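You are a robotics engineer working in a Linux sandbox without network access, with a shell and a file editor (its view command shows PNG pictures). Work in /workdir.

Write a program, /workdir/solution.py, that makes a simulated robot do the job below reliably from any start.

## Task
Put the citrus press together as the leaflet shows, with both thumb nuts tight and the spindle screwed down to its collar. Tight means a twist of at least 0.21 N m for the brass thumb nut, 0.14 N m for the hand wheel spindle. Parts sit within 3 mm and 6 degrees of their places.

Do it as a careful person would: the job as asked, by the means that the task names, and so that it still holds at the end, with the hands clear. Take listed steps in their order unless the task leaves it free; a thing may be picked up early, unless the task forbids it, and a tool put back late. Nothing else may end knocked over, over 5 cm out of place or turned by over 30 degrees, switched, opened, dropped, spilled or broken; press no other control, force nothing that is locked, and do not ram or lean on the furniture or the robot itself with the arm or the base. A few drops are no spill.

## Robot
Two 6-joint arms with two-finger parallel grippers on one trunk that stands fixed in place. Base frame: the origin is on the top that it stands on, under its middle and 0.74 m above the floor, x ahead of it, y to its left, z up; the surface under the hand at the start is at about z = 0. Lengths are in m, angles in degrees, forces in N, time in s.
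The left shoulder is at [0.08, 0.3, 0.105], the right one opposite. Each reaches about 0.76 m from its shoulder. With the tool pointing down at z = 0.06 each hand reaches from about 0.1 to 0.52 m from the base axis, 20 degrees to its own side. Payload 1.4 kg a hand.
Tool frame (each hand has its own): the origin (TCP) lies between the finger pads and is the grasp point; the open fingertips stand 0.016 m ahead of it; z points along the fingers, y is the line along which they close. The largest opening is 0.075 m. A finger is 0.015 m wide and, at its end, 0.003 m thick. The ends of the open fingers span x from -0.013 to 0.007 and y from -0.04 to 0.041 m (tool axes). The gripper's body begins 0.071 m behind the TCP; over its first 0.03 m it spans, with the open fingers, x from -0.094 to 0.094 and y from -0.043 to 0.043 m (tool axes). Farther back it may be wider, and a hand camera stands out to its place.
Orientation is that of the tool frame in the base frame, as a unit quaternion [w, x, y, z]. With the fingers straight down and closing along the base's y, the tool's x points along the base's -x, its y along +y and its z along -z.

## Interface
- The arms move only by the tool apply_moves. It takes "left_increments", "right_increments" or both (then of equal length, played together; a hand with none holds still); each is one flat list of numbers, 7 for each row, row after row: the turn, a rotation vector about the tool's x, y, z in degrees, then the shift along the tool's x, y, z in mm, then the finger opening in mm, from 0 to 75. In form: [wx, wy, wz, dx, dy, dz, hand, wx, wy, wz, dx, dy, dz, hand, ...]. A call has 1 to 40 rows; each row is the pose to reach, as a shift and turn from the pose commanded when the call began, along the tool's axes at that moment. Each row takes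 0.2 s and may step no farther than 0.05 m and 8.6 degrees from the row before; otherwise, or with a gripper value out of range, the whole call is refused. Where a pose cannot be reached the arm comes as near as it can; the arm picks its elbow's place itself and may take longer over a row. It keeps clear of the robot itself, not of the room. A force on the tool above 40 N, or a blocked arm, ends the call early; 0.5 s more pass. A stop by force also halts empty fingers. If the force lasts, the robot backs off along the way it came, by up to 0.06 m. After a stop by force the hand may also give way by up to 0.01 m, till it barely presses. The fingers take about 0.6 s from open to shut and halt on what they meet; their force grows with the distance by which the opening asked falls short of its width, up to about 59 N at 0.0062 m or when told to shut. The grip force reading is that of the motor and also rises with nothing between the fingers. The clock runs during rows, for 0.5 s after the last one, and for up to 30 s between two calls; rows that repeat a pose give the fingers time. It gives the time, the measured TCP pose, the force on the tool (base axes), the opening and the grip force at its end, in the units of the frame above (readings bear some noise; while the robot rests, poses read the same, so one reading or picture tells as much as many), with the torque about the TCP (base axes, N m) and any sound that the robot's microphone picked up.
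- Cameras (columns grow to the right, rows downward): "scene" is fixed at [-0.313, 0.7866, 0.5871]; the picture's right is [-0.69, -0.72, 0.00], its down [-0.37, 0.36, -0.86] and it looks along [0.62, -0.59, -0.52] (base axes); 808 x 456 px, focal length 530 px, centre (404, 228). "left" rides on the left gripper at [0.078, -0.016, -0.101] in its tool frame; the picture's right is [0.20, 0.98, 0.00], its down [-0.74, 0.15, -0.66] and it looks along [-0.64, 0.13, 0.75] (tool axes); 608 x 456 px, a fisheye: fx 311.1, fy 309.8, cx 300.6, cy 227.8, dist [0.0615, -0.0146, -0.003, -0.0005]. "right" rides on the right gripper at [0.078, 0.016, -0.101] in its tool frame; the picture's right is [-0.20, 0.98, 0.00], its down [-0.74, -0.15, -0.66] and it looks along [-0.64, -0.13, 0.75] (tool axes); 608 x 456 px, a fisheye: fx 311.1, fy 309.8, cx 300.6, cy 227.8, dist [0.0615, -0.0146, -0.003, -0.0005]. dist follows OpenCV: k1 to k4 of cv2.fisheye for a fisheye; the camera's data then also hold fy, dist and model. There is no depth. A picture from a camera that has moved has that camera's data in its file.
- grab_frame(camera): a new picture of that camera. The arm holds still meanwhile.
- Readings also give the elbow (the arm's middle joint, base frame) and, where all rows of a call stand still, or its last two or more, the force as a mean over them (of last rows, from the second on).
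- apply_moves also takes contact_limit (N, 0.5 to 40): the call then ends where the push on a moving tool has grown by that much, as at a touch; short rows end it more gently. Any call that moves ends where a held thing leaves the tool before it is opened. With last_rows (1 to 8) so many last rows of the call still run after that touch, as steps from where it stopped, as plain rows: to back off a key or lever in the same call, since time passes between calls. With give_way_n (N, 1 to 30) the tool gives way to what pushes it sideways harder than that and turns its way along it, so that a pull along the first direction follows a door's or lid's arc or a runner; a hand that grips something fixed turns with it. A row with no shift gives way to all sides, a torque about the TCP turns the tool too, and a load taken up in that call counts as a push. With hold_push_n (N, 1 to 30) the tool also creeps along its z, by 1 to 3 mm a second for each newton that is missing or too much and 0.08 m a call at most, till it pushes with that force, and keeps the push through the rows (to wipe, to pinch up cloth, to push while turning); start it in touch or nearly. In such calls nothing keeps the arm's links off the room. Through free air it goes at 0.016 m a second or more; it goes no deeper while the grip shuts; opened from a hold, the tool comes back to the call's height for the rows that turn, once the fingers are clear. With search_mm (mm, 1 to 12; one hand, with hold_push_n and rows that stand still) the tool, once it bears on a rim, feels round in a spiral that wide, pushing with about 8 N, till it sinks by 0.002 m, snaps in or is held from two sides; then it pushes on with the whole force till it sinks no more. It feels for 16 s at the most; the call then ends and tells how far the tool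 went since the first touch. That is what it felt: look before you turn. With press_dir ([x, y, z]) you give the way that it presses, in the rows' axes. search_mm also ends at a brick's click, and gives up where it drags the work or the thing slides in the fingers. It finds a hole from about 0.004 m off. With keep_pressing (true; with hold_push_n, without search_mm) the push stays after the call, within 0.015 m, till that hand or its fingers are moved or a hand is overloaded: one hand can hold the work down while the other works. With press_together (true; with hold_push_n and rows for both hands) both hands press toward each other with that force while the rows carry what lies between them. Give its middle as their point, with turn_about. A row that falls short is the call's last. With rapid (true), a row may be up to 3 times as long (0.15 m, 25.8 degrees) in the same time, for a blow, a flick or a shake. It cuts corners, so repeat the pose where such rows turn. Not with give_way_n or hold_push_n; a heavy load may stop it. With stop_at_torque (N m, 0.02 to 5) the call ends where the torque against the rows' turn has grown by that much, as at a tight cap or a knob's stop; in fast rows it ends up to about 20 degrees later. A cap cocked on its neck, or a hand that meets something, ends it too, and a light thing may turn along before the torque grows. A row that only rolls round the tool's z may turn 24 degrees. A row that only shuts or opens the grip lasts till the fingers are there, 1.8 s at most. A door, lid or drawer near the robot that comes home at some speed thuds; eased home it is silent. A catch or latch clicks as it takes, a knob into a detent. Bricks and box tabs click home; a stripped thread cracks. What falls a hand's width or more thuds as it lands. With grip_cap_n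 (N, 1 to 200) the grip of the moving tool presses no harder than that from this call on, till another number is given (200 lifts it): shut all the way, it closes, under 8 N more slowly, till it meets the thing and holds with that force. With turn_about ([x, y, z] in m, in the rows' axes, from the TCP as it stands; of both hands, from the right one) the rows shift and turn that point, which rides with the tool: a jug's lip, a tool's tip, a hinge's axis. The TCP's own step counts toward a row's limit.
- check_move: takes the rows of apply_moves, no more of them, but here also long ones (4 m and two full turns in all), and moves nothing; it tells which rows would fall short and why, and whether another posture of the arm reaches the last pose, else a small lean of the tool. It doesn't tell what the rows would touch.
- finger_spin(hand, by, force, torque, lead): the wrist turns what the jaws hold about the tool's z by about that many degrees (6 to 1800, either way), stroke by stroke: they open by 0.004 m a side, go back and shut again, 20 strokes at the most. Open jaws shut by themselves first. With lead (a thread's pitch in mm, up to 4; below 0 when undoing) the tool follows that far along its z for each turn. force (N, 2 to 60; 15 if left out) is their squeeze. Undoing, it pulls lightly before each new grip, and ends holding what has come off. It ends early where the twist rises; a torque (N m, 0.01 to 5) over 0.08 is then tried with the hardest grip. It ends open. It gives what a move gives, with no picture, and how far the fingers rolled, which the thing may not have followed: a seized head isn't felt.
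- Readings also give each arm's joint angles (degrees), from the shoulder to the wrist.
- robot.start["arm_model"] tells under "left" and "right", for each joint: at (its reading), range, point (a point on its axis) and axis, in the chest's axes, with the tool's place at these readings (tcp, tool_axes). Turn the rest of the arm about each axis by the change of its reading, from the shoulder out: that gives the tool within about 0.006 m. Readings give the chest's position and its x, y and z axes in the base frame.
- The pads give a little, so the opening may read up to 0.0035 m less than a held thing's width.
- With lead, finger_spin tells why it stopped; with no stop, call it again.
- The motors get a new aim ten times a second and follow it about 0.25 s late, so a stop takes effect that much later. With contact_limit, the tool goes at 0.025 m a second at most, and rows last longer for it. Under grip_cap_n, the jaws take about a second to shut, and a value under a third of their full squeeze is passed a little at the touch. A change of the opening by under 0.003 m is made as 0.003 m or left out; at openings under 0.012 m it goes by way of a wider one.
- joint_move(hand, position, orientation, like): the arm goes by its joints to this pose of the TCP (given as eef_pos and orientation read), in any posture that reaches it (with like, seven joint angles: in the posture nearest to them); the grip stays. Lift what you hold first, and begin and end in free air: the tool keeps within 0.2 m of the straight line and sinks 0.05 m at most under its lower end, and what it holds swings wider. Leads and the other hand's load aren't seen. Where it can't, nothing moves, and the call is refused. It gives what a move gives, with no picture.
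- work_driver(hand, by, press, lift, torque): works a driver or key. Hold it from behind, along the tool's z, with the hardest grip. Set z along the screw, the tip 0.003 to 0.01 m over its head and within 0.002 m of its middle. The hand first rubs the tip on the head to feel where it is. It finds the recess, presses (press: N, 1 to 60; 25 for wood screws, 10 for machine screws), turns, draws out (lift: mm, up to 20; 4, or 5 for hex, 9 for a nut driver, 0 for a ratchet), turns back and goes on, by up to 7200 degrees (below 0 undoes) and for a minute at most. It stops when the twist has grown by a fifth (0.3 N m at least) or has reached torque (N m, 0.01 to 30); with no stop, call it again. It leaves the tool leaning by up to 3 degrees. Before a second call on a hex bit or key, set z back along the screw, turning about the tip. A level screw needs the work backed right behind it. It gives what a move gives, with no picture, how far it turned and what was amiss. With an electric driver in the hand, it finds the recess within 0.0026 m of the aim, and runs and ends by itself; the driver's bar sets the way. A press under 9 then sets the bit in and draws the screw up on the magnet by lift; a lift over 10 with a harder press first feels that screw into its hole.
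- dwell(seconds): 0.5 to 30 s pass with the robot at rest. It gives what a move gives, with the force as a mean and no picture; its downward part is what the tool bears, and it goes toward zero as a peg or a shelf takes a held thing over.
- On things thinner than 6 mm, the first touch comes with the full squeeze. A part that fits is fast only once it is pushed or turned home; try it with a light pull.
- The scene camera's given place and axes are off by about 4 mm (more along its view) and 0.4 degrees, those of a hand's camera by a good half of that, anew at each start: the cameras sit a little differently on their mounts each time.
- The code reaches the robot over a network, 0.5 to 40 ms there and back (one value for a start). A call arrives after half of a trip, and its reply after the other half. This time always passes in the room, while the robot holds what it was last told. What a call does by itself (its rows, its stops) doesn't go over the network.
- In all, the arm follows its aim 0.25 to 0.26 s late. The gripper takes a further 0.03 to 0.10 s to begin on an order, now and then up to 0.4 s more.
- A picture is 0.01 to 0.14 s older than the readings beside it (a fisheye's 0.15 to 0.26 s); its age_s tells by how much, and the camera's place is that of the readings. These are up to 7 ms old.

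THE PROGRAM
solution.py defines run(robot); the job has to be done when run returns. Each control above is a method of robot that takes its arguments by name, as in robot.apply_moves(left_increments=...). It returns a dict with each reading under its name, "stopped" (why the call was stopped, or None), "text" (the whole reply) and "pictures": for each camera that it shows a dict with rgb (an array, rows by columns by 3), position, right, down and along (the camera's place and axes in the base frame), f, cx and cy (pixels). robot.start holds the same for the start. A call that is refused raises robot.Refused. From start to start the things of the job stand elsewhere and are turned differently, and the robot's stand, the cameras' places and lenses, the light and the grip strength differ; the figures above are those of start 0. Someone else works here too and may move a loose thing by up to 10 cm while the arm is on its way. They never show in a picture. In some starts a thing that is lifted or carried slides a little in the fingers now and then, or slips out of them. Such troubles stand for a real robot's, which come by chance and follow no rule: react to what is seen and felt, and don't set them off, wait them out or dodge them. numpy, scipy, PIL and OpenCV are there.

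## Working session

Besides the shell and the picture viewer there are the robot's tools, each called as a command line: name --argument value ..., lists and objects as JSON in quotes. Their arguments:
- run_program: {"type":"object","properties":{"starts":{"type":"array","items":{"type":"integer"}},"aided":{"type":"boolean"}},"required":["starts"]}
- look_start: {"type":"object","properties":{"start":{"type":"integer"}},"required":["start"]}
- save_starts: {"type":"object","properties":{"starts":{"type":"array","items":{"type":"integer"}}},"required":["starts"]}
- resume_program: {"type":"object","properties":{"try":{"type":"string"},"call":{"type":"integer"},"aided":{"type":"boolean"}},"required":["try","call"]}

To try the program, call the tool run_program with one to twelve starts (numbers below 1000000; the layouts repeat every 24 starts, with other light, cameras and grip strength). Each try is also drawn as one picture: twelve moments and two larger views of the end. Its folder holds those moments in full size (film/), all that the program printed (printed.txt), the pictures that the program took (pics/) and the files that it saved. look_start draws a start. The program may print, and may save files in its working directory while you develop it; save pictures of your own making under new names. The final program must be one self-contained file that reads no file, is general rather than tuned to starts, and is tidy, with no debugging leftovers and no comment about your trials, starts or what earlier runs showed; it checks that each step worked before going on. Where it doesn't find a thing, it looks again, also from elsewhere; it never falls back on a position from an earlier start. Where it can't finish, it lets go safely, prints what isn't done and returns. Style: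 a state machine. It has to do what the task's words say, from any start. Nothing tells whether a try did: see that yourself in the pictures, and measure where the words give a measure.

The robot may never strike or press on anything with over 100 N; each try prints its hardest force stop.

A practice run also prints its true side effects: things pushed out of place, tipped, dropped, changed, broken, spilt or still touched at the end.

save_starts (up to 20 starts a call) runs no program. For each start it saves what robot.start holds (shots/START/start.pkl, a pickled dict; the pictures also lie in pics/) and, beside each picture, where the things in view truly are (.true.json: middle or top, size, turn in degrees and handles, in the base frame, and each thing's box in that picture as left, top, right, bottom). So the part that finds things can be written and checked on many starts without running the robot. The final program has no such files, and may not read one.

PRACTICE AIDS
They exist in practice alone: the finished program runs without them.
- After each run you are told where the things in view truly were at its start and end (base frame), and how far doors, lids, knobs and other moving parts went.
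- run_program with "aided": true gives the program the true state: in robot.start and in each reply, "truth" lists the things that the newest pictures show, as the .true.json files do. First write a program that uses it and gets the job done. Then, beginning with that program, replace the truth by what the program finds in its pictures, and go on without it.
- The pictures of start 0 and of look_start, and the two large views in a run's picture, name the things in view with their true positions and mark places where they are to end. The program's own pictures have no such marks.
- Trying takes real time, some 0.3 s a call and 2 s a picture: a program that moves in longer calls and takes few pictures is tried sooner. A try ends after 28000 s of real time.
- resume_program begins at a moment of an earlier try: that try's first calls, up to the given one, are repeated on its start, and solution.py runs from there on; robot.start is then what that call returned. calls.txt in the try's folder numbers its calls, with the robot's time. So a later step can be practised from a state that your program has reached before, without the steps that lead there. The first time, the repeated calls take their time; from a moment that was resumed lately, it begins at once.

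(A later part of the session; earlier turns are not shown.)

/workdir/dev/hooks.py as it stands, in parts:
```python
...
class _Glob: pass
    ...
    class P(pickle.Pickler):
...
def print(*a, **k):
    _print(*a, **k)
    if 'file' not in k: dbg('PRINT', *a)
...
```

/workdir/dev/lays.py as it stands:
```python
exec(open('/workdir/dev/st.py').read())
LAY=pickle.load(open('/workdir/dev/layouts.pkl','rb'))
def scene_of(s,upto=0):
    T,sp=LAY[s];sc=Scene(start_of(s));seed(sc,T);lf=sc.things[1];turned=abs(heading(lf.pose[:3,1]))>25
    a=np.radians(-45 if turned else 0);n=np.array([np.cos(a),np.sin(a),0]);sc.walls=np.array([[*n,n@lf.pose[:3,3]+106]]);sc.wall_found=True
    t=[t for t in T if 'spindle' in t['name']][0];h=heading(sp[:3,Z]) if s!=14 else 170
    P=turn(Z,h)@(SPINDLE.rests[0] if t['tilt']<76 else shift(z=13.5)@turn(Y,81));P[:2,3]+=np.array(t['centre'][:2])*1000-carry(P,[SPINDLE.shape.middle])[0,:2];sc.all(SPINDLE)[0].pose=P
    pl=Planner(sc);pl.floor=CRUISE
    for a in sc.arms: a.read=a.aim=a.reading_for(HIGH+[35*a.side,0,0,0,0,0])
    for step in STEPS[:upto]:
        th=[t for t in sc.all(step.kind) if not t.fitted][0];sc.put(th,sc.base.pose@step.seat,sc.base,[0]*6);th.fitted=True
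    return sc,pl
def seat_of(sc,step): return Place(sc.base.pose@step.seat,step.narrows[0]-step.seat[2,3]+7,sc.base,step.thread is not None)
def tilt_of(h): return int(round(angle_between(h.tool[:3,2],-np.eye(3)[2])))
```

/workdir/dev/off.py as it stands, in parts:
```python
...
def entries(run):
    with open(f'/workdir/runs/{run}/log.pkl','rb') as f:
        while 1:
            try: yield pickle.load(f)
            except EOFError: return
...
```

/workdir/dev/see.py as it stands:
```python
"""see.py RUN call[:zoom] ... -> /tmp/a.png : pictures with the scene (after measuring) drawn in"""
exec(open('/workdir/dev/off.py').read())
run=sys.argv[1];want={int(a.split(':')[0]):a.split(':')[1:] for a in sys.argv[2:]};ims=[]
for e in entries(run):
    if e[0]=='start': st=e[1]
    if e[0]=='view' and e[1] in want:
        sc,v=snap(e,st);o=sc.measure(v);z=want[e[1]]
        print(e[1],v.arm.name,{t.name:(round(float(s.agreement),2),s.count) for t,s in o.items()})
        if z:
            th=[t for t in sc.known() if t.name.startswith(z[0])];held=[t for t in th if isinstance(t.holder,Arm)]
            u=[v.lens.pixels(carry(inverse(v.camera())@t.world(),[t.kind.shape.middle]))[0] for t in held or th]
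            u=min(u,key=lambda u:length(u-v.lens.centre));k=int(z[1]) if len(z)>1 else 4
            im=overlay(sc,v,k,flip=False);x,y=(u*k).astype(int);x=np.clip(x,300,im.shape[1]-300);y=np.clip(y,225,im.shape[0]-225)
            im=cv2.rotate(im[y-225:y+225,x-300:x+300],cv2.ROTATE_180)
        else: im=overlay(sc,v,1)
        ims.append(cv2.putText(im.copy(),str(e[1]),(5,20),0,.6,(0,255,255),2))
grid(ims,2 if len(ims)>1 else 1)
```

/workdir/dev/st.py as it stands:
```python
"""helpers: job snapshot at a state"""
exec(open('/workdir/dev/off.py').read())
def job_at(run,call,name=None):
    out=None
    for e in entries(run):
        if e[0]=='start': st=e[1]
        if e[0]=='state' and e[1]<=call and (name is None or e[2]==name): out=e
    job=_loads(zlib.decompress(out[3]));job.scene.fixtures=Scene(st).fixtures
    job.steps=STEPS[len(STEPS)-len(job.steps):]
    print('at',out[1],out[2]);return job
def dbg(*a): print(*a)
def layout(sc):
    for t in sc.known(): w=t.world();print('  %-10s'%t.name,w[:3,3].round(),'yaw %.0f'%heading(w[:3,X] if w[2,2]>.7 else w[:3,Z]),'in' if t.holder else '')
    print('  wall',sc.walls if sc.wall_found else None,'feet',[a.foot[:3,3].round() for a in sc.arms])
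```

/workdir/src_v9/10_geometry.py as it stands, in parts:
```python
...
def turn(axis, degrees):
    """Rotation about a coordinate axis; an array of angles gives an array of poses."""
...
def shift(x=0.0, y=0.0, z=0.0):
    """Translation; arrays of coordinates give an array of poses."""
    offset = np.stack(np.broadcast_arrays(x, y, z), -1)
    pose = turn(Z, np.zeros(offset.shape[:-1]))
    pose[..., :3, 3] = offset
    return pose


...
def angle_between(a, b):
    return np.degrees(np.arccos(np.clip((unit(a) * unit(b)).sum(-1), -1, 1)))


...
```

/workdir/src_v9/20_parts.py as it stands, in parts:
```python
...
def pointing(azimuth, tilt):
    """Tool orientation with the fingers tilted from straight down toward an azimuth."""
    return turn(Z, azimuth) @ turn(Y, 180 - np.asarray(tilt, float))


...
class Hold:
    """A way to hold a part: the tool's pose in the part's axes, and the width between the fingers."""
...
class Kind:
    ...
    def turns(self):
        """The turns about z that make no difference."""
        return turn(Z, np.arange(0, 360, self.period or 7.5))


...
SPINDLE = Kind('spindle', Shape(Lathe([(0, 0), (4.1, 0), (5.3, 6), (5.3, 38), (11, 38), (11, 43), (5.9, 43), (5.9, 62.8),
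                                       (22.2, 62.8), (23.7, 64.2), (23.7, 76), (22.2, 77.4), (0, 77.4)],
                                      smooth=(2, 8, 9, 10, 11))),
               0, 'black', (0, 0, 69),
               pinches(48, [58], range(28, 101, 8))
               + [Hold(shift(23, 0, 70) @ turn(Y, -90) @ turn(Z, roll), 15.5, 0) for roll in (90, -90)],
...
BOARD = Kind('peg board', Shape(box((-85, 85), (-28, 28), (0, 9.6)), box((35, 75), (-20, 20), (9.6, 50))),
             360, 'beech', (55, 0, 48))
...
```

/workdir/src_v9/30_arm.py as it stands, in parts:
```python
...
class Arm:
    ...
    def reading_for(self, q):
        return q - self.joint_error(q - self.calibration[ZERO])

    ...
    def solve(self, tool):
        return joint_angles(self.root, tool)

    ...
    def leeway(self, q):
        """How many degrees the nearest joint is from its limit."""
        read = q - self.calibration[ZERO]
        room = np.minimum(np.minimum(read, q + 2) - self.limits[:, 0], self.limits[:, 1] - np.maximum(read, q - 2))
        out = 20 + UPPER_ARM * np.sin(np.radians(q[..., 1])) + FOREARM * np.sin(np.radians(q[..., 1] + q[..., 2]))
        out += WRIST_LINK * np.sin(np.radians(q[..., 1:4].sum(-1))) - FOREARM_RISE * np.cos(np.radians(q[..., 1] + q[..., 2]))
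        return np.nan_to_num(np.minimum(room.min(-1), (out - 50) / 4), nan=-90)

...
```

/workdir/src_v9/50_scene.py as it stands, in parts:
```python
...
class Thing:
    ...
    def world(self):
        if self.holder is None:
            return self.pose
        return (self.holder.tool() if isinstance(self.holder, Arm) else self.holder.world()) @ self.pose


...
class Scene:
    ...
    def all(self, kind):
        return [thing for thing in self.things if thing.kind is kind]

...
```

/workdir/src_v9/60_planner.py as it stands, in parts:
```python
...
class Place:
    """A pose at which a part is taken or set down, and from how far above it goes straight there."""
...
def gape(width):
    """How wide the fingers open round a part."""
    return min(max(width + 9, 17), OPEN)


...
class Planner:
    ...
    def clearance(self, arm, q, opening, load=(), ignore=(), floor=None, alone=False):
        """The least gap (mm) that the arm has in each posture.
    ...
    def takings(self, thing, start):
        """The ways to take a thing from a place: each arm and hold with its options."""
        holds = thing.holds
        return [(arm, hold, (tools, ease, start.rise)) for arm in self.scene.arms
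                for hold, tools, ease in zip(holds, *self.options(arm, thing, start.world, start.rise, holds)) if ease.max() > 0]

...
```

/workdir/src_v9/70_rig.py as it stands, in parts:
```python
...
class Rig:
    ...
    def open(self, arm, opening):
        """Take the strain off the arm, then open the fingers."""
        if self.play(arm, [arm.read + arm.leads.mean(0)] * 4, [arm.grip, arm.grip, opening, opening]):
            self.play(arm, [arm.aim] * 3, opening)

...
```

```bash
cd /workdir && cat > /tmp/b.py <<'E'
exec(open('/workdir/dev/lays.py').read())
sc,pl=scene_of(11,11);sp=sc.all(SPINDLE)[0];b=sc.all(BOARD)[0];P=b.pose.copy()
for a in sc.arms: a.read=a.aim=a.reading_for(a.aside)
print(sp.pose.round(2),P.round(2))
for name,pose in (('none',None),('moved',turn(Z,135)@shift(38)@turn(Z,-135)@P@turn(Z,-15)),('orig',P)):
    b.pose=pose
    tk=pl.takings(sp,Place(sp.world()));print(name,[(t[0].name,tilt_of(t[1]),t[1].width,round(t[2][1].max())) for t in tk])
    for arm in sc.arms:
      for hold in SPINDLE.holds:
        tools=sp.world()@SPINDLE.turns()@hold.tool
        q=arm.solve(tools);ok=(arm.leeway(q)>0)&(np.abs(tools[:,2,1])<.5)
        if ok.any():
            c=np.where(ok,pl.clearance(arm,q,gape(hold.width),ignore=[sp],alone=True),-99);i=c.argmax()
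            q2=arm.solve(shift(z=72)@tools[i])
            print('  ',arm.name,tilt_of(hold),hold.width,'tilt %.0f'%angle_between(tools[i,:3,2],-np.eye(3)[2]),'lee',arm.leeway(q[i]).round(),arm.leeway(q2).round(),q[i].round(),'clear %.1f'%c[i],why(sc,arm,q[i],gape(hold.width),[sp]))
E
python3 /tmp/b.py
```

```text
[[ -0.17   0.84  -0.52 589.13]
 [ -0.26  -0.55  -0.8   67.81]
 [ -0.95   0.     0.31   3.9 ]
 [  0.     0.     0.     1.  ]] [[ -0.44   0.9    0.   531.  ]
 [ -0.9   -0.44   0.    76.  ]
 [  0.     0.     1.     0.  ]
 [  0.     0.     0.     1.  ]]
none []
   left 44 48 tilt 37 lee 17.0 -90.0 [-43.  67.  37.  60.  33.  68.] clear -34.5 [(-34, 'nut', 50, [275, 94, 243]), (-30, 'yoke', 51, [248, 120, 211])]
   left 52 48 tilt 33 lee 30.0 5.0 [-41.  59.  50.  51.  25.  72.] clear -35.4 [(-35, 'yoke', 51, [240, 138, 244]), (-25, 'nut', 50, [270, 111, 273])]
   left 60 48 tilt 30 lee 38.0 20.0 [-39.  53.  58.  45.  16.  75.] clear -20.9 [(-21, 'yoke', 52, [196, 186, 225]), (-16, 'sleeve', 53, [165, 211, 195])]
   left 68 48 tilt 28 lee 40.0 28.0 [-37.  49.  64.  40.   7.  78.] clear -26.7 [(-27, 'yoke', 52, [194, 197, 236]), (-20, 'sleeve', 53, [164, 220, 203])]
   left 76 48 tilt 29 lee 38.0 33.0 [-34.  47.  68.  37.  -2.  80.] clear -28.5 [(-28, 'nut', 52, [193, 208, 243]), (-27, 'yoke', 52, [193, 208, 243])]
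   left 84 48 tilt 32 lee 35.0 35.0 [-31.  45.  71.  35. -11.  83.] clear -36.4 [(-36, 'nut', 52, [195, 217, 246]), (-27, 'yoke', 53, [165, 235, 211])]
   left 92 48 tilt 36 lee 33.0 33.0 [-28.  45.  72.  34. -21.  85.] clear -38.5 [(-38, 'nut', 52, [198, 225, 247]), (-31, 'base', 52, [198, 225, 247])]
   left 100 48 tilt 41 lee 30.0 30.0 [-25.  46.  71.  34. -30.  88.] clear -40.5 [(-40, 'nut', 52, [204, 231, 245]), (-32, 'base', 52, [204, 231, 245])]
   left 90 15.5 tilt 62 lee 67.0 67.0 [-24.  33. 105. -17. -17. -11.] clear -11.8 [(-12, 'nut', 52, [173, 248, 273]), (-6, 'yoke', 53, [149, 259, 231])]
   right 28 48 tilt 97 lee 4.0 15.0 [ 25.  54. 113. -84.  18.  31.] clear -74.2 [(-74, 'floor', 42, [438, -20, -53]), (24, 'wall', 16, [578, -3, 17])]
   right 90 15.5 tilt 83 lee 3.0 -90.0 [ 51.  73.  37.  44. -81.  45.] clear -63.8 [(-64, 'floor', 42, [432, 85, -43]), (28, 'wall', 1, [553, 29, 28])]
   right 90 15.5 tilt 76 lee 4.0 -90.0 [  52.   85.   24.   70.  -75. -110.] clear -47.0 [(-47, 'floor', 34, [457, 86, -24]), (10, 'base', 38, [385, 125, 34])]
moved []
   left 44 48 tilt 37 lee 17.0 -90.0 [-43.  67.  37.  60.  33.  68.] clear -34.5 [(-34, 'nut', 50, [275, 94, 243]), (-30, 'yoke', 51, [248, 120, 211])]
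   left 52 48 tilt 33 lee 30.0 5.0 [-41.  59.  50.  51.  25.  72.] clear -35.4 [(-35, 'yoke', 51, [240, 138, 244]), (-25, 'nut', 50, [270, 111, 273])]
   left 60 48 tilt 30 lee 38.0 20.0 [-39.  53.  58.  45.  16.  75.] clear -20.9 [(-21, 'yoke', 52, [196, 186, 225]), (-16, 'sleeve', 53, [165, 211, 195])]
   left 68 48 tilt 28 lee 40.0 28.0 [-37.  49.  64.  40.   7.  78.] clear -26.7 [(-27, 'yoke', 52, [194, 197, 236]), (-20, 'sleeve', 53, [164, 220, 203])]
   left 76 48 tilt 29 lee 38.0 33.0 [-34.  47.  68.  37.  -2.  80.] clear -28.5 [(-28, 'nut', 52, [193, 208, 243]), (-27, 'yoke', 52, [193, 208, 243])]
   left 84 48 tilt 32 lee 35.0 35.0 [-31.  45.  71.  35. -11.  83.] clear -36.4 [(-36, 'nut', 52, [195, 217, 246]), (-27, 'yoke', 53, [165, 235, 211])]
   left 92 48 tilt 36 lee 33.0 33.0 [-28.  45.  72.  34. -21.  85.] clear -38.5 [(-38, 'nut', 52, [198, 225, 247]), (-31, 'base', 52, [198, 225, 247])]
   left 100 48 tilt 41 lee 30.0 30.0 [-25.  46.  71.  34. -30.  88.] clear -40.5 [(-40, 'nut', 52, [204, 231, 245]), (-32, 'base', 52, [204, 231, 245])]
   left 90 15.5 tilt 62 lee 67.0 67.0 [-24.  33. 105. -17. -17. -11.] clear -11.8 [(-12, 'nut', 52, [173, 248, 273]), (-6, 'yoke', 53, [149, 259, 231])]
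   right 28 48 tilt 97 lee 4.0 15.0 [ 25.  54. 113. -84.  18.  31.] clear -74.2 [(-74, 'floor', 42, [438, -20, -53]), (18, 'peg board', 14, [476, -15, 41])]
   right 90 15.5 tilt 83 lee 3.0 -90.0 [ 51.  73.  37.  44. -81.  45.] clear -63.8 [(-64, 'floor', 42, [432, 85, -43]), (-14, 'peg board', 29, [470, 45, 49])]
   right 90 15.5 tilt 76 lee 4.0 -90.0 [  52.   85.   24.   70.  -75. -110.] clear -47.0 [(-47, 'floor', 34, [457, 86, -24]), (-27, 'peg board', 31, [455, 54, 46])]
orig []
   left 44 48 tilt 37 lee 17.0 -90.0 [-43.  67.  37.  60.  33.  68.] clear -34.5 [(-34, 'nut', 50, [275, 94, 243]), (-30, 'yoke', 51, [248, 120, 211])]
   left 52 48 tilt 33 lee 30.0 5.0 [-41.  59.  50.  51.  25.  72.] clear -35.4 [(-35, 'yoke', 51, [240, 138, 244]), (-25, 'nut', 50, [270, 111, 273])]
   left 60 48 tilt 30 lee 38.0 20.0 [-39.  53.  58.  45.  16.  75.] clear -24.0 [(-24, 'peg board', 22, [506, 25, 36]), (-21, 'yoke', 52, [196, 186, 225])]
   left 68 48 tilt 28 lee 40.0 28.0 [-37.  49.  64.  40.   7.  78.] clear -26.7 [(-27, 'yoke', 52, [194, 197, 236]), (-24, 'peg board', 22, [508, 30, 36])]
   left 76 48 tilt 29 lee 38.0 33.0 [-34.  47.  68.  37.  -2.  80.] clear -28.5 [(-28, 'nut', 52, [193, 208, 243]), (-27, 'yoke', 52, [193, 208, 243])]
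   left 84 48 tilt 32 lee 35.0 35.0 [-31.  45.  71.  35. -11.  83.] clear -36.4 [(-36, 'nut', 52, [195, 217, 246]), (-27, 'yoke', 53, [165, 235, 211])]
   left 92 48 tilt 36 lee 33.0 33.0 [-28.  45.  72.  34. -21.  85.] clear -38.5 [(-38, 'nut', 52, [198, 225, 247]), (-31, 'base', 52, [198, 225, 247])]
   left 100 48 tilt 41 lee 30.0 30.0 [-25.  46.  71.  34. -30.  88.] clear -40.5 [(-40, 'nut', 52, [204, 231, 245]), (-32, 'base', 52, [204, 231, 245])]
   left 90 15.5 tilt 62 lee 67.0 67.0 [-24.  33. 105. -17. -17. -11.] clear -11.8 [(-12, 'nut', 52, [173, 248, 273]), (-9, 'peg board', 19, [523, 19, 46])]
   right 28 48 tilt 97 lee 4.0 15.0 [ 25.  54. 113. -84.  18.  31.] clear -74.2 [(-74, 'floor', 42, [438, -20, -53]), (-15, 'peg board', 7, [504, 11, 41])]
   right 90 15.5 tilt 83 lee 3.0 -90.0 [ 51.  73.  37.  44. -81.  45.] clear -63.8 [(-64, 'floor', 42, [432, 85, -43]), (-20, 'peg board', 22, [501, 25, 40])]
   right 90 15.5 tilt 76 lee 4.0 -90.0 [  52.   85.   24.   70.  -75. -110.] clear -47.0 [(-47, 'floor', 34, [457, 86, -24]), (-21, 'peg board', 8, [495, 23, 26])]
```

```bash
cd /workdir && cat > /tmp/b.py <<'E'
exec(open('/workdir/dev/lays.py').read())
sc,pl=scene_of(11,11);sp=sc.all(SPINDLE)[0];b=sc.all(BOARD)[0];P=b.pose.copy()
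for a in sc.arms: a.read=a.aim=a.reading_for(a.aside)
H=[]
for w,z,short in ((48,70,0),(48,70,6),(11.8,53,0),(11.8,53,3),(22,40,0),(10.6,28,3),(10.6,20,4)):
    for t in list(range(-150,-19,10))+list(range(20,151,10)):
        h=Hold(shift(z=z)@pointing(0,t)@shift(1,0,-9-short),w,0);h.tag=(w,z,short,t);H.append(h)
for t in range(-40,41,10):
  for roll in (90,-90):
    h=Hold(shift(z=70)@turn(Y,-90)@shift(z=-23)@turn(Z,roll),15.5,0);h.tag=('face',roll);
SPINDLE.holds=H
for name,pose in (('none',None),('moved',turn(Z,135)@shift(38)@turn(Z,-135)@P@turn(Z,-15)),('moved0',turn(Z,135)@shift(38)@turn(Z,-135)@P),('m90',turn(Z,90)@shift(38)@turn(Z,-90)@P),('orig',P)):
    b.pose=pose
    tk=pl.takings(sp,Place(sp.world()));print(name,[(t[0].name[0],t[1].tag,round(t[2][1].max())) for t in tk])
E
python3 /tmp/b.py
```

```text
none [('r', (48, 70, 0, -50), 14), ('r', (48, 70, 0, -40), 23), ('r', (48, 70, 0, -30), 30), ('r', (48, 70, 0, -20), 26), ('r', (48, 70, 6, -60), 5), ('r', (48, 70, 6, -50), 15), ('r', (48, 70, 6, -40), 23), ('r', (48, 70, 6, -30), 30), ('r', (48, 70, 6, -20), 28), ('r', (11.8, 53, 0, -60), 5), ('r', (11.8, 53, 0, -50), 13), ('r', (11.8, 53, 0, -40), 20), ('r', (11.8, 53, 0, -30), 30), ('r', (11.8, 53, 0, -20), 22), ('r', (11.8, 53, 3, -60), 6), ('r', (11.8, 53, 3, -50), 13), ('r', (11.8, 53, 3, -40), 20), ('r', (11.8, 53, 3, -30), 30), ('r', (11.8, 53, 3, -20), 23), ('r', (22, 40, 0, -40), 18), ('r', (22, 40, 0, -30), 30), ('r', (22, 40, 0, -20), 16), ('r', (10.6, 28, 3, -50), 7), ('r', (10.6, 28, 3, -40), 16), ('r', (10.6, 28, 3, -30), 27), ('r', (10.6, 28, 3, -20), 14), ('r', (10.6, 20, 4, -30), 26), ('r', (10.6, 20, 4, -20), 12)]
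moved [('r', (48, 70, 0, -40), 21), ('r', (48, 70, 0, -30), 30), ('r', (48, 70, 0, -20), 26), ('r', (48, 70, 6, -50), 5), ('r', (48, 70, 6, -40), 22), ('r', (48, 70, 6, -30), 30), ('r', (48, 70, 6, -20), 28), ('r', (11.8, 53, 0, -50), 7), ('r', (11.8, 53, 0, -40), 19), ('r', (11.8, 53, 0, -30), 30), ('r', (11.8, 53, 0, -20), 22), ('r', (11.8, 53, 3, -50), 6), ('r', (11.8, 53, 3, -40), 19), ('r', (11.8, 53, 3, -30), 30), ('r', (11.8, 53, 3, -20), 23), ('r', (22, 40, 0, -40), 16), ('r', (22, 40, 0, -30), 30), ('r', (22, 40, 0, -20), 16), ('r', (10.6, 28, 3, -40), 9), ('r', (10.6, 28, 3, -30), 27), ('r', (10.6, 28, 3, -20), 14), ('r', (10.6, 20, 4, -30), 26), ('r', (10.6, 20, 4, -20), 12)]
moved0 [('r', (48, 70, 0, -40), 12), ('r', (48, 70, 0, -30), 25), ('r', (48, 70, 0, -20), 26), ('r', (48, 70, 6, -40), 16), ('r', (48, 70, 6, -30), 28), ('r', (48, 70, 6, -20), 28), ('r', (11.8, 53, 0, -40), 15), ('r', (11.8, 53, 0, -30), 30), ('r', (11.8, 53, 0, -20), 22), ('r', (11.8, 53, 3, -40), 16), ('r', (11.8, 53, 3, -30), 30), ('r', (11.8, 53, 3, -20), 23), ('r', (22, 40, 0, -40), 11), ('r', (22, 40, 0, -30), 30), ('r', (22, 40, 0, -20), 16), ('r', (10.6, 28, 3, -40), 8), ('r', (10.6, 28, 3, -30), 25), ('r', (10.6, 28, 3, -20), 14), ('r', (10.6, 20, 4, -30), 24), ('r', (10.6, 20, 4, -20), 12)]
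m90 [('r', (48, 70, 0, -30), 22), ('r', (48, 70, 0, -20), 22), ('r', (48, 70, 6, -30), 22), ('r', (48, 70, 6, -20), 23), ('r', (11.8, 53, 0, -40), 10), ('r', (11.8, 53, 0, -30), 27), ('r', (11.8, 53, 0, -20), 22), ('r', (11.8, 53, 3, -40), 9), ('r', (11.8, 53, 3, -30), 28), ('r', (11.8, 53, 3, -20), 23), ('r', (22, 40, 0, -30), 20), ('r', (22, 40, 0, -20), 16), ('r', (10.6, 28, 3, -30), 20), ('r', (10.6, 28, 3, -20), 14), ('r', (10.6, 20, 4, -30), 19), ('r', (10.6, 20, 4, -20), 12)]
orig [('r', (11.8, 53, 0, -20), 9), ('r', (11.8, 53, 3, -20), 11), ('r', (10.6, 28, 3, -20), 11)]
```

```bash
cd /workdir && ctx(){ grep -v -E 'stroke' runs/$1/dbg.txt | cut -c1-150 | grep -B$3 -A$4 "$2" ; echo ------; }; ctx 019_start59 'no room for' 9 3; ctx 019_start59 'come to rest' 6 4; ctx 019_start38 'Looking again' 7 1 ; ctx 019_start40 'cannot reach' 7 3
```

```text
[218 487s]     see 218 l base:0.53 peg :0.77 nut:0.69 slee:0.76 slee:0.74 spin:0.30 crad:0.64 funn:0.69 dome:0.49
[218 487s]   sits rise 0.8 aside 0.8 tilt 0.6 [([239, 180, 148], -94.0, 0)]
[218 487s]   sits rise 0.8 aside 0.8 tilt 0.6 [([239, 180, 148], -94.0, 0)]
[218 487s] choose cpu 66
[218 487s] reach dome right tilt 40 w 19.6  cpu 66
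[221 497s]     see 221 r dome:0.02
[221 497s]     see 221 r dome:0.07
[221 497s]     see 221 r dome:0.58
[221 497s]     see 221 r base:0.48 peg :0.54 siev:0.53 cone:0.63 nut:0.44 slee:0.58 crad:0.41 funn:0.57 cup:0.52
[221 497s] PRINT reach: there is no room for the hand at the dome
[221 497s] recover cpu 67
[222 498s] choose cpu 67
[222 498s] reach dome left tilt 40 w 19.6  cpu 67
------
[519 1260s]   swing right tilt 68 120.0
[520 1260s]     see 520 r nut:0.55
[520 1260s]     see 520 r nut:0.55
[520 1260s]     see 520 r nut:0.56
[520 1260s]     see 520 r leaf:0.65 yoke:0.41 nut:0.53 slee:0.73 slee:0.93 dome:0.49
[525 1268s] screw cpu 91
[539 1314s] PRINT screw: the fingers do not come to rest round the nut
[539 1314s] recover cpu 91
[541 1318s] choose cpu 91
[541 1318s] take_up cpu 91
[544 1332s]   swing left tilt 38 97.5
------
[485 1345s]     see 485 l spin:0.24
[485 1345s]     see 485 l spin:0.42
[485 1345s]     see 485 l peg :0.69
[487 1349s]     see 487 l spin:0.11
[487 1349s]     see 487 l spin:0.20
[487 1349s]     see 487 l spin:0.28
[487 1349s]     see 487 l peg :0.82
[487 1349s] PRINT Looking again for the spindle.
[487 1349s] search cpu 89
--
[510 1393s] release cpu 93
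[512 1397s] choose cpu 93
[512 1397s] reach spindle left tilt 60 w 48  cpu 94
[514 1402s]     see 514 l spin:0.06
[514 1402s]     see 514 l spin:0.06
[514 1402s]     see 514 l spin:0.02
[514 1402s]     see 514 l base:0.57
[514 1402s] PRINT Looking again for the spindle.
[514 1402s] search cpu 94
------
[519 1351s]   sits rise 0.2 aside 0.4 tilt 0.2 [([443, 28, 236], -54.0, 0), ([300, 14, 236], 163.0, 0)]
[519 1351s] choose cpu 76
[519 1351s] reach spindle right tilt 76 w 48  cpu 76
[522 1362s]     see 522 r spin:0.34
[522 1362s]     see 522 r spin:0.35
[522 1362s]     see 522 r spin:0.40
[522 1362s]     see 522 r base:0.48 peg :0.63
[522 1362s] PRINT reach: the right arm cannot reach there
[522 1362s] recover cpu 77
[523 1364s] choose cpu 77
[523 1364s] reach spindle right tilt 84 w 48  cpu 77
------
```

```bash
cd /workdir && ctx(){ grep -v -E 'stroke|    see' runs/$1/dbg.txt | cut -c1-170 | grep -B$3 -A$4 "$2" ; echo ------; }; ctx 019_start44 'PRINT' 4 4; ctx 019_start45 'PRINT line' 8 8; ctx 019_start46 'PRINT [ls]' 9 5
```

```text
[164 352s]   sits rise 0.2 aside 0.2 tilt 0.5 [([315, 271, 118], -90.0, 0), ([315, 271, 118], -29.0, 0)]
[164 352s]   sits rise 0.2 aside 0.2 tilt 0.5 [([315, 271, 118], -90.0, 0), ([315, 271, 118], -29.0, 0)]
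[164 352s] choose cpu 44
[164 352s] reach cone left tilt 30 w 45  cpu 44
[172 369s] PRINT Looking again for the cone.
[172 369s] search cpu 45
[178 391s] choose cpu 47
[178 391s] reach cone left tilt 20 w 45  cpu 47
[184 404s] grasp cpu 47
--
[295 631s] grasp cpu 64
[296 632s]   gripped yoke 33.1 of 34
[297 636s] deliver cpu 64
[298 636s]   in hand True [-4.5  0.5 -5.4 -1.2 -0.2  0.9]
[298 636s] PRINT deliver: the left hand finds no way there for the yoke
[298 636s] recover cpu 65
[298 636s] retreat cpu 65
[298 636s] deliver cpu 65
[299 636s]   in hand True [-4.5  0.6 -5.5 -1.2 -0.2  0.9]
[299 636s] PRINT deliver: the left hand finds no way there for the yoke
[299 636s] recover cpu 66
[299 636s] retreat cpu 66
[299 636s] set_aside cpu 66
[299 636s] deliver cpu 66
--
[533 1442s] grasp cpu 86
[534 1443s]   gripped spindle 47.9 of 48
[535 1447s] deliver cpu 86
[536 1447s]   in hand True [ 0.2 -0.4  0.2  0.4  0.2  0.3]
[537 1449s] PRINT deliver: the left arm was stopped (stopped in row 5 (left hand): the held thing left the tool; the commanded pose is now the measured one)
[537 1449s] recover cpu 87
[539 1452s] PRINT Looking again for the spindle.
[539 1452s] search cpu 87
[545 1464s] choose cpu 90
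[545 1464s] reach spindle left tilt 44 w 48  cpu 90
[550 1474s] grasp cpu 91
--
[658 1847s]   sits rise 1.0 aside 1.0 tilt 0.7 [([314, 271, 229], 42.0, 0)]
[658 1847s]   sits rise 1.0 aside 1.0 tilt 0.7 [([314, 271, 229], 42.0, 0)]
[658 1847s] choose cpu 101
[658 1847s] finish cpu 101
[659 1851s] PRINT The press is put together.
------
[498 1265s] reach spindle left tilt 52 w 48  cpu 80
[507 1291s] grasp cpu 80
[508 1292s]   gripped spindle 48.1 of 48
[509 1296s] deliver cpu 81
[510 1296s]   in hand True [ 0.1 -1.1  0.2  0.2  0.3  1.7]
[512 1304s] line_up cpu 81
[514 1310s]   in hand True [-0.2 -3.5  0.4  1.3 -0.   3.5]
[515 1310s]   miss 1.57 sd [0.21 0.18 0.15]
[517 1313s] PRINT line_up: the left arm was stopped (left hand out of reach, approached as far as the arm can: row 1 (row 1: joint 4 at its end (1 is at the shoulder); sh
[517 1313s] recover cpu 82
[518 1318s] retreat cpu 82
[519 1320s] deliver cpu 82
[520 1320s]   in hand True [-0.2 -3.5  0.4  1.4 -0.1  3.3]
[522 1323s] line_up cpu 82
[524 1330s]   in hand True [-0.3 -3.5  0.5  1.5 -0.1  3.2]
[525 1330s]   miss 2.72 sd [0.27 0.16 0.16]
[531 1336s]   in hand True [-0.4 -3.5  0.5  1.4 -0.1  3.2]
------
[403 1004s] choose cpu 69
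[403 1004s] reach nut right tilt 48 w 28  cpu 69
[411 1024s] grasp cpu 70
[412 1025s]   gripped nut 26.8 of 28
[413 1029s] deliver cpu 70
[414 1029s]   in hand True [-0.1  4.8  0.5 -1.4  0.2  1.7]
[416 1036s] line_up cpu 71
[417 1036s]   in hand True [ 0.4 -0.2  0.1 -1.2  0.4  0.5]
[417 1036s]   miss 7.57 sd [0.43 0.89 0.16]
[417 1036s] PRINT line_up: the right arm cannot reach there
[417 1036s] recover cpu 71
[417 1036s] retreat cpu 71
[418 1037s] deliver cpu 71
[419 1037s]   in hand True [ 0.5 -0.3 -0.  -1.1  0.4  0.4]
[421 1041s] line_up cpu 71
--
[428 1051s]   in hand True [ 0.5 -0.6 -0.  -1.   0.5  0.1]
[428 1051s]   miss 12.81 sd [0.26 0.66 0.18]
[434 1061s]   in hand True [ 0.6 -0.3 -0.  -1.   0.5 -0.1]
[434 1061s]   miss 2.85 sd [0.23 0.64 0.17]
[439 1068s] lower cpu 73
[440 1070s]   sink 8.0 radius 0 -> 13.78 [-0.33  1.24]
[442 1077s]   sink 8.0 radius 1.2 -> 13.72 [-0.62  0.97]
[444 1084s]   sink 8.0 radius 2.2 -> 13.77 [-2.71  2.45]
[446 1091s]   sink 8.0 radius 3.2 -> 13.96 [-2.98  2.39]
[446 1091s] PRINT lower: the nut does not go down
[446 1091s] recover cpu 73
[446 1091s] retreat cpu 73
[447 1092s] deliver cpu 73
[448 1092s]   in hand True [-0.3  5.1  0.3 -3.5 -0.   5. ]
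[450 1096s] line_up cpu 73
--
[589 1498s] check cpu 82
[590 1498s]   sits rise 9.6 aside 0.6 tilt 1.6 [([237, 174, 239], -163.0, 0)]
[590 1498s]   sits rise 9.6 aside 0.6 tilt 1.6 [([237, 174, 239], -163.0, 0)]
[590 1498s] choose cpu 82
[590 1498s] take_up cpu 82
[592 1507s]   swing right tilt 76 120.0
[595 1512s] screw cpu 83
[616 1583s]   height 6.75 of 6.53 [([237, 174, 236], -37.0, 0)]
[629 1645s]   height 3.99 of 3.84 [([237, 174, 233], 83.0, 0)]
[643 1700s] PRINT screw: the fingers do not come to rest round the spindle
[643 1700s] recover cpu 84
[645 1704s] choose cpu 85
[645 1704s] take_up cpu 85
[647 1708s]   swing right tilt 76 97.5
[650 1712s] screw cpu 85
------
```

```bash
cd /workdir && cat > dev/trk.py <<'E'
"""trk.py RUN name [c0 c1]: true places of a thing whenever they change"""
exec(open('/workdir/dev/off.py').read())
last=None;c0,c1=map(int,sys.argv[3:5]) if len(sys.argv)>3 else (0,1e9)
for e in entries(sys.argv[1]):
    if e[0]=='view' and c0<=e[1]<=c1:
        t=[((np.array(t['centre'])*1000).round().astype(int).tolist(),t['yaw'],t['tilt']) for t in e[3] or [] if sys.argv[2] in t['name']]
        if t and t!=last: print(e[1],*t);last=t
E
python3 dev/trk.py 019_start38 spindle 0 530; python3 dev/trk.py 019_start44 cone 0 186;  python3 dev/trk.py 019_start44 spindle 500 552; python3 dev/see.py 019_start38 485:spindle:3 487:spindle:3 514:spindle:2 514; grep -v -E '    see' runs/019_start38/dbg.txt | awk -F'[][ ]' '$2>=480 && $2<=545' | cut -c1-130
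```

```text
7 ([494, -49, 16], 29.0, 72)
485 ([507, -75, 16], -53.0, 72)
487 ([511, -78, 16], -54.0, 72)
500 ([513, -81, 15], -56.0, 72)
508 ([513, -82, 84], -57.0, 72)
514 ([278, -25, 16], 4.0, 73)
516 ([278, -25, 16], 5.0, 72)
528 ([280, -26, 85], 5.0, 72)
7 ([360, -176, 21], 28.0, 0)
170 ([266, -158, 21], 28.0, 0)
508 ([335, 63, 16], -81.0, 72)
536 ([336, 63, 85], -81.0, 72)
541 ([406, 162, 16], 139.0, 72)
485 left {'peg board': (0.69, 175), 'spindle': (0.1, 149)}
487 left {'peg board': (0.82, 19), 'spindle': (0.1, 117)}
514 left {'base': (0.57, 58), 'spindle': (0.06, 131)}
[487 1349s] PRINT Looking again for the spindle.
[487 1349s] search cpu 89
[493 1358s] choose cpu 92
[493 1358s] reach spindle left tilt 90 w 15.5 relay cpu 93
[505 1382s] grasp cpu 93
[506 1383s]   gripped spindle 15.3 of 15.5
[507 1386s] deliver cpu 93
[508 1386s]   in hand True [-0.6 -0.7  0.5 -1.1 -0.6  1.7]
[509 1389s] set_down cpu 93
[510 1393s] release cpu 93
[512 1397s] choose cpu 93
[512 1397s] reach spindle left tilt 60 w 48  cpu 94
[514 1402s] PRINT Looking again for the spindle.
[514 1402s] search cpu 94
[520 1416s] choose cpu 96
[520 1416s] reach spindle left tilt 76 w 48  cpu 96
[525 1427s] grasp cpu 97
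[526 1428s]   gripped spindle 48.8 of 48
[527 1431s] deliver cpu 97
[528 1431s]   in hand True [ 0.2 -0.3 -0.2  0.7  0.1  0.2]
[530 1439s] line_up cpu 98
[532 1447s]   in hand True [ 0.2 -0.1 -0.2  0.6  0.2  0.7]
[533 1447s]   miss 1.36 sd [0.27 0.24 0.19]
[536 1451s] lower cpu 99
[537 1454s]   sink 33.0 radius 0 -> 32.97 [-0.64  0.31]
[537 1454s] start_thread cpu 99
[538 1455s]   push 25.87
[539 1456s]   push 19.74
[540 1457s]   push 13.99
[541 1458s]   push 9.75
[542 1463s]   started 82.5 10.74
[542 1463s] release cpu 99
[544 1467s] check cpu 99
```

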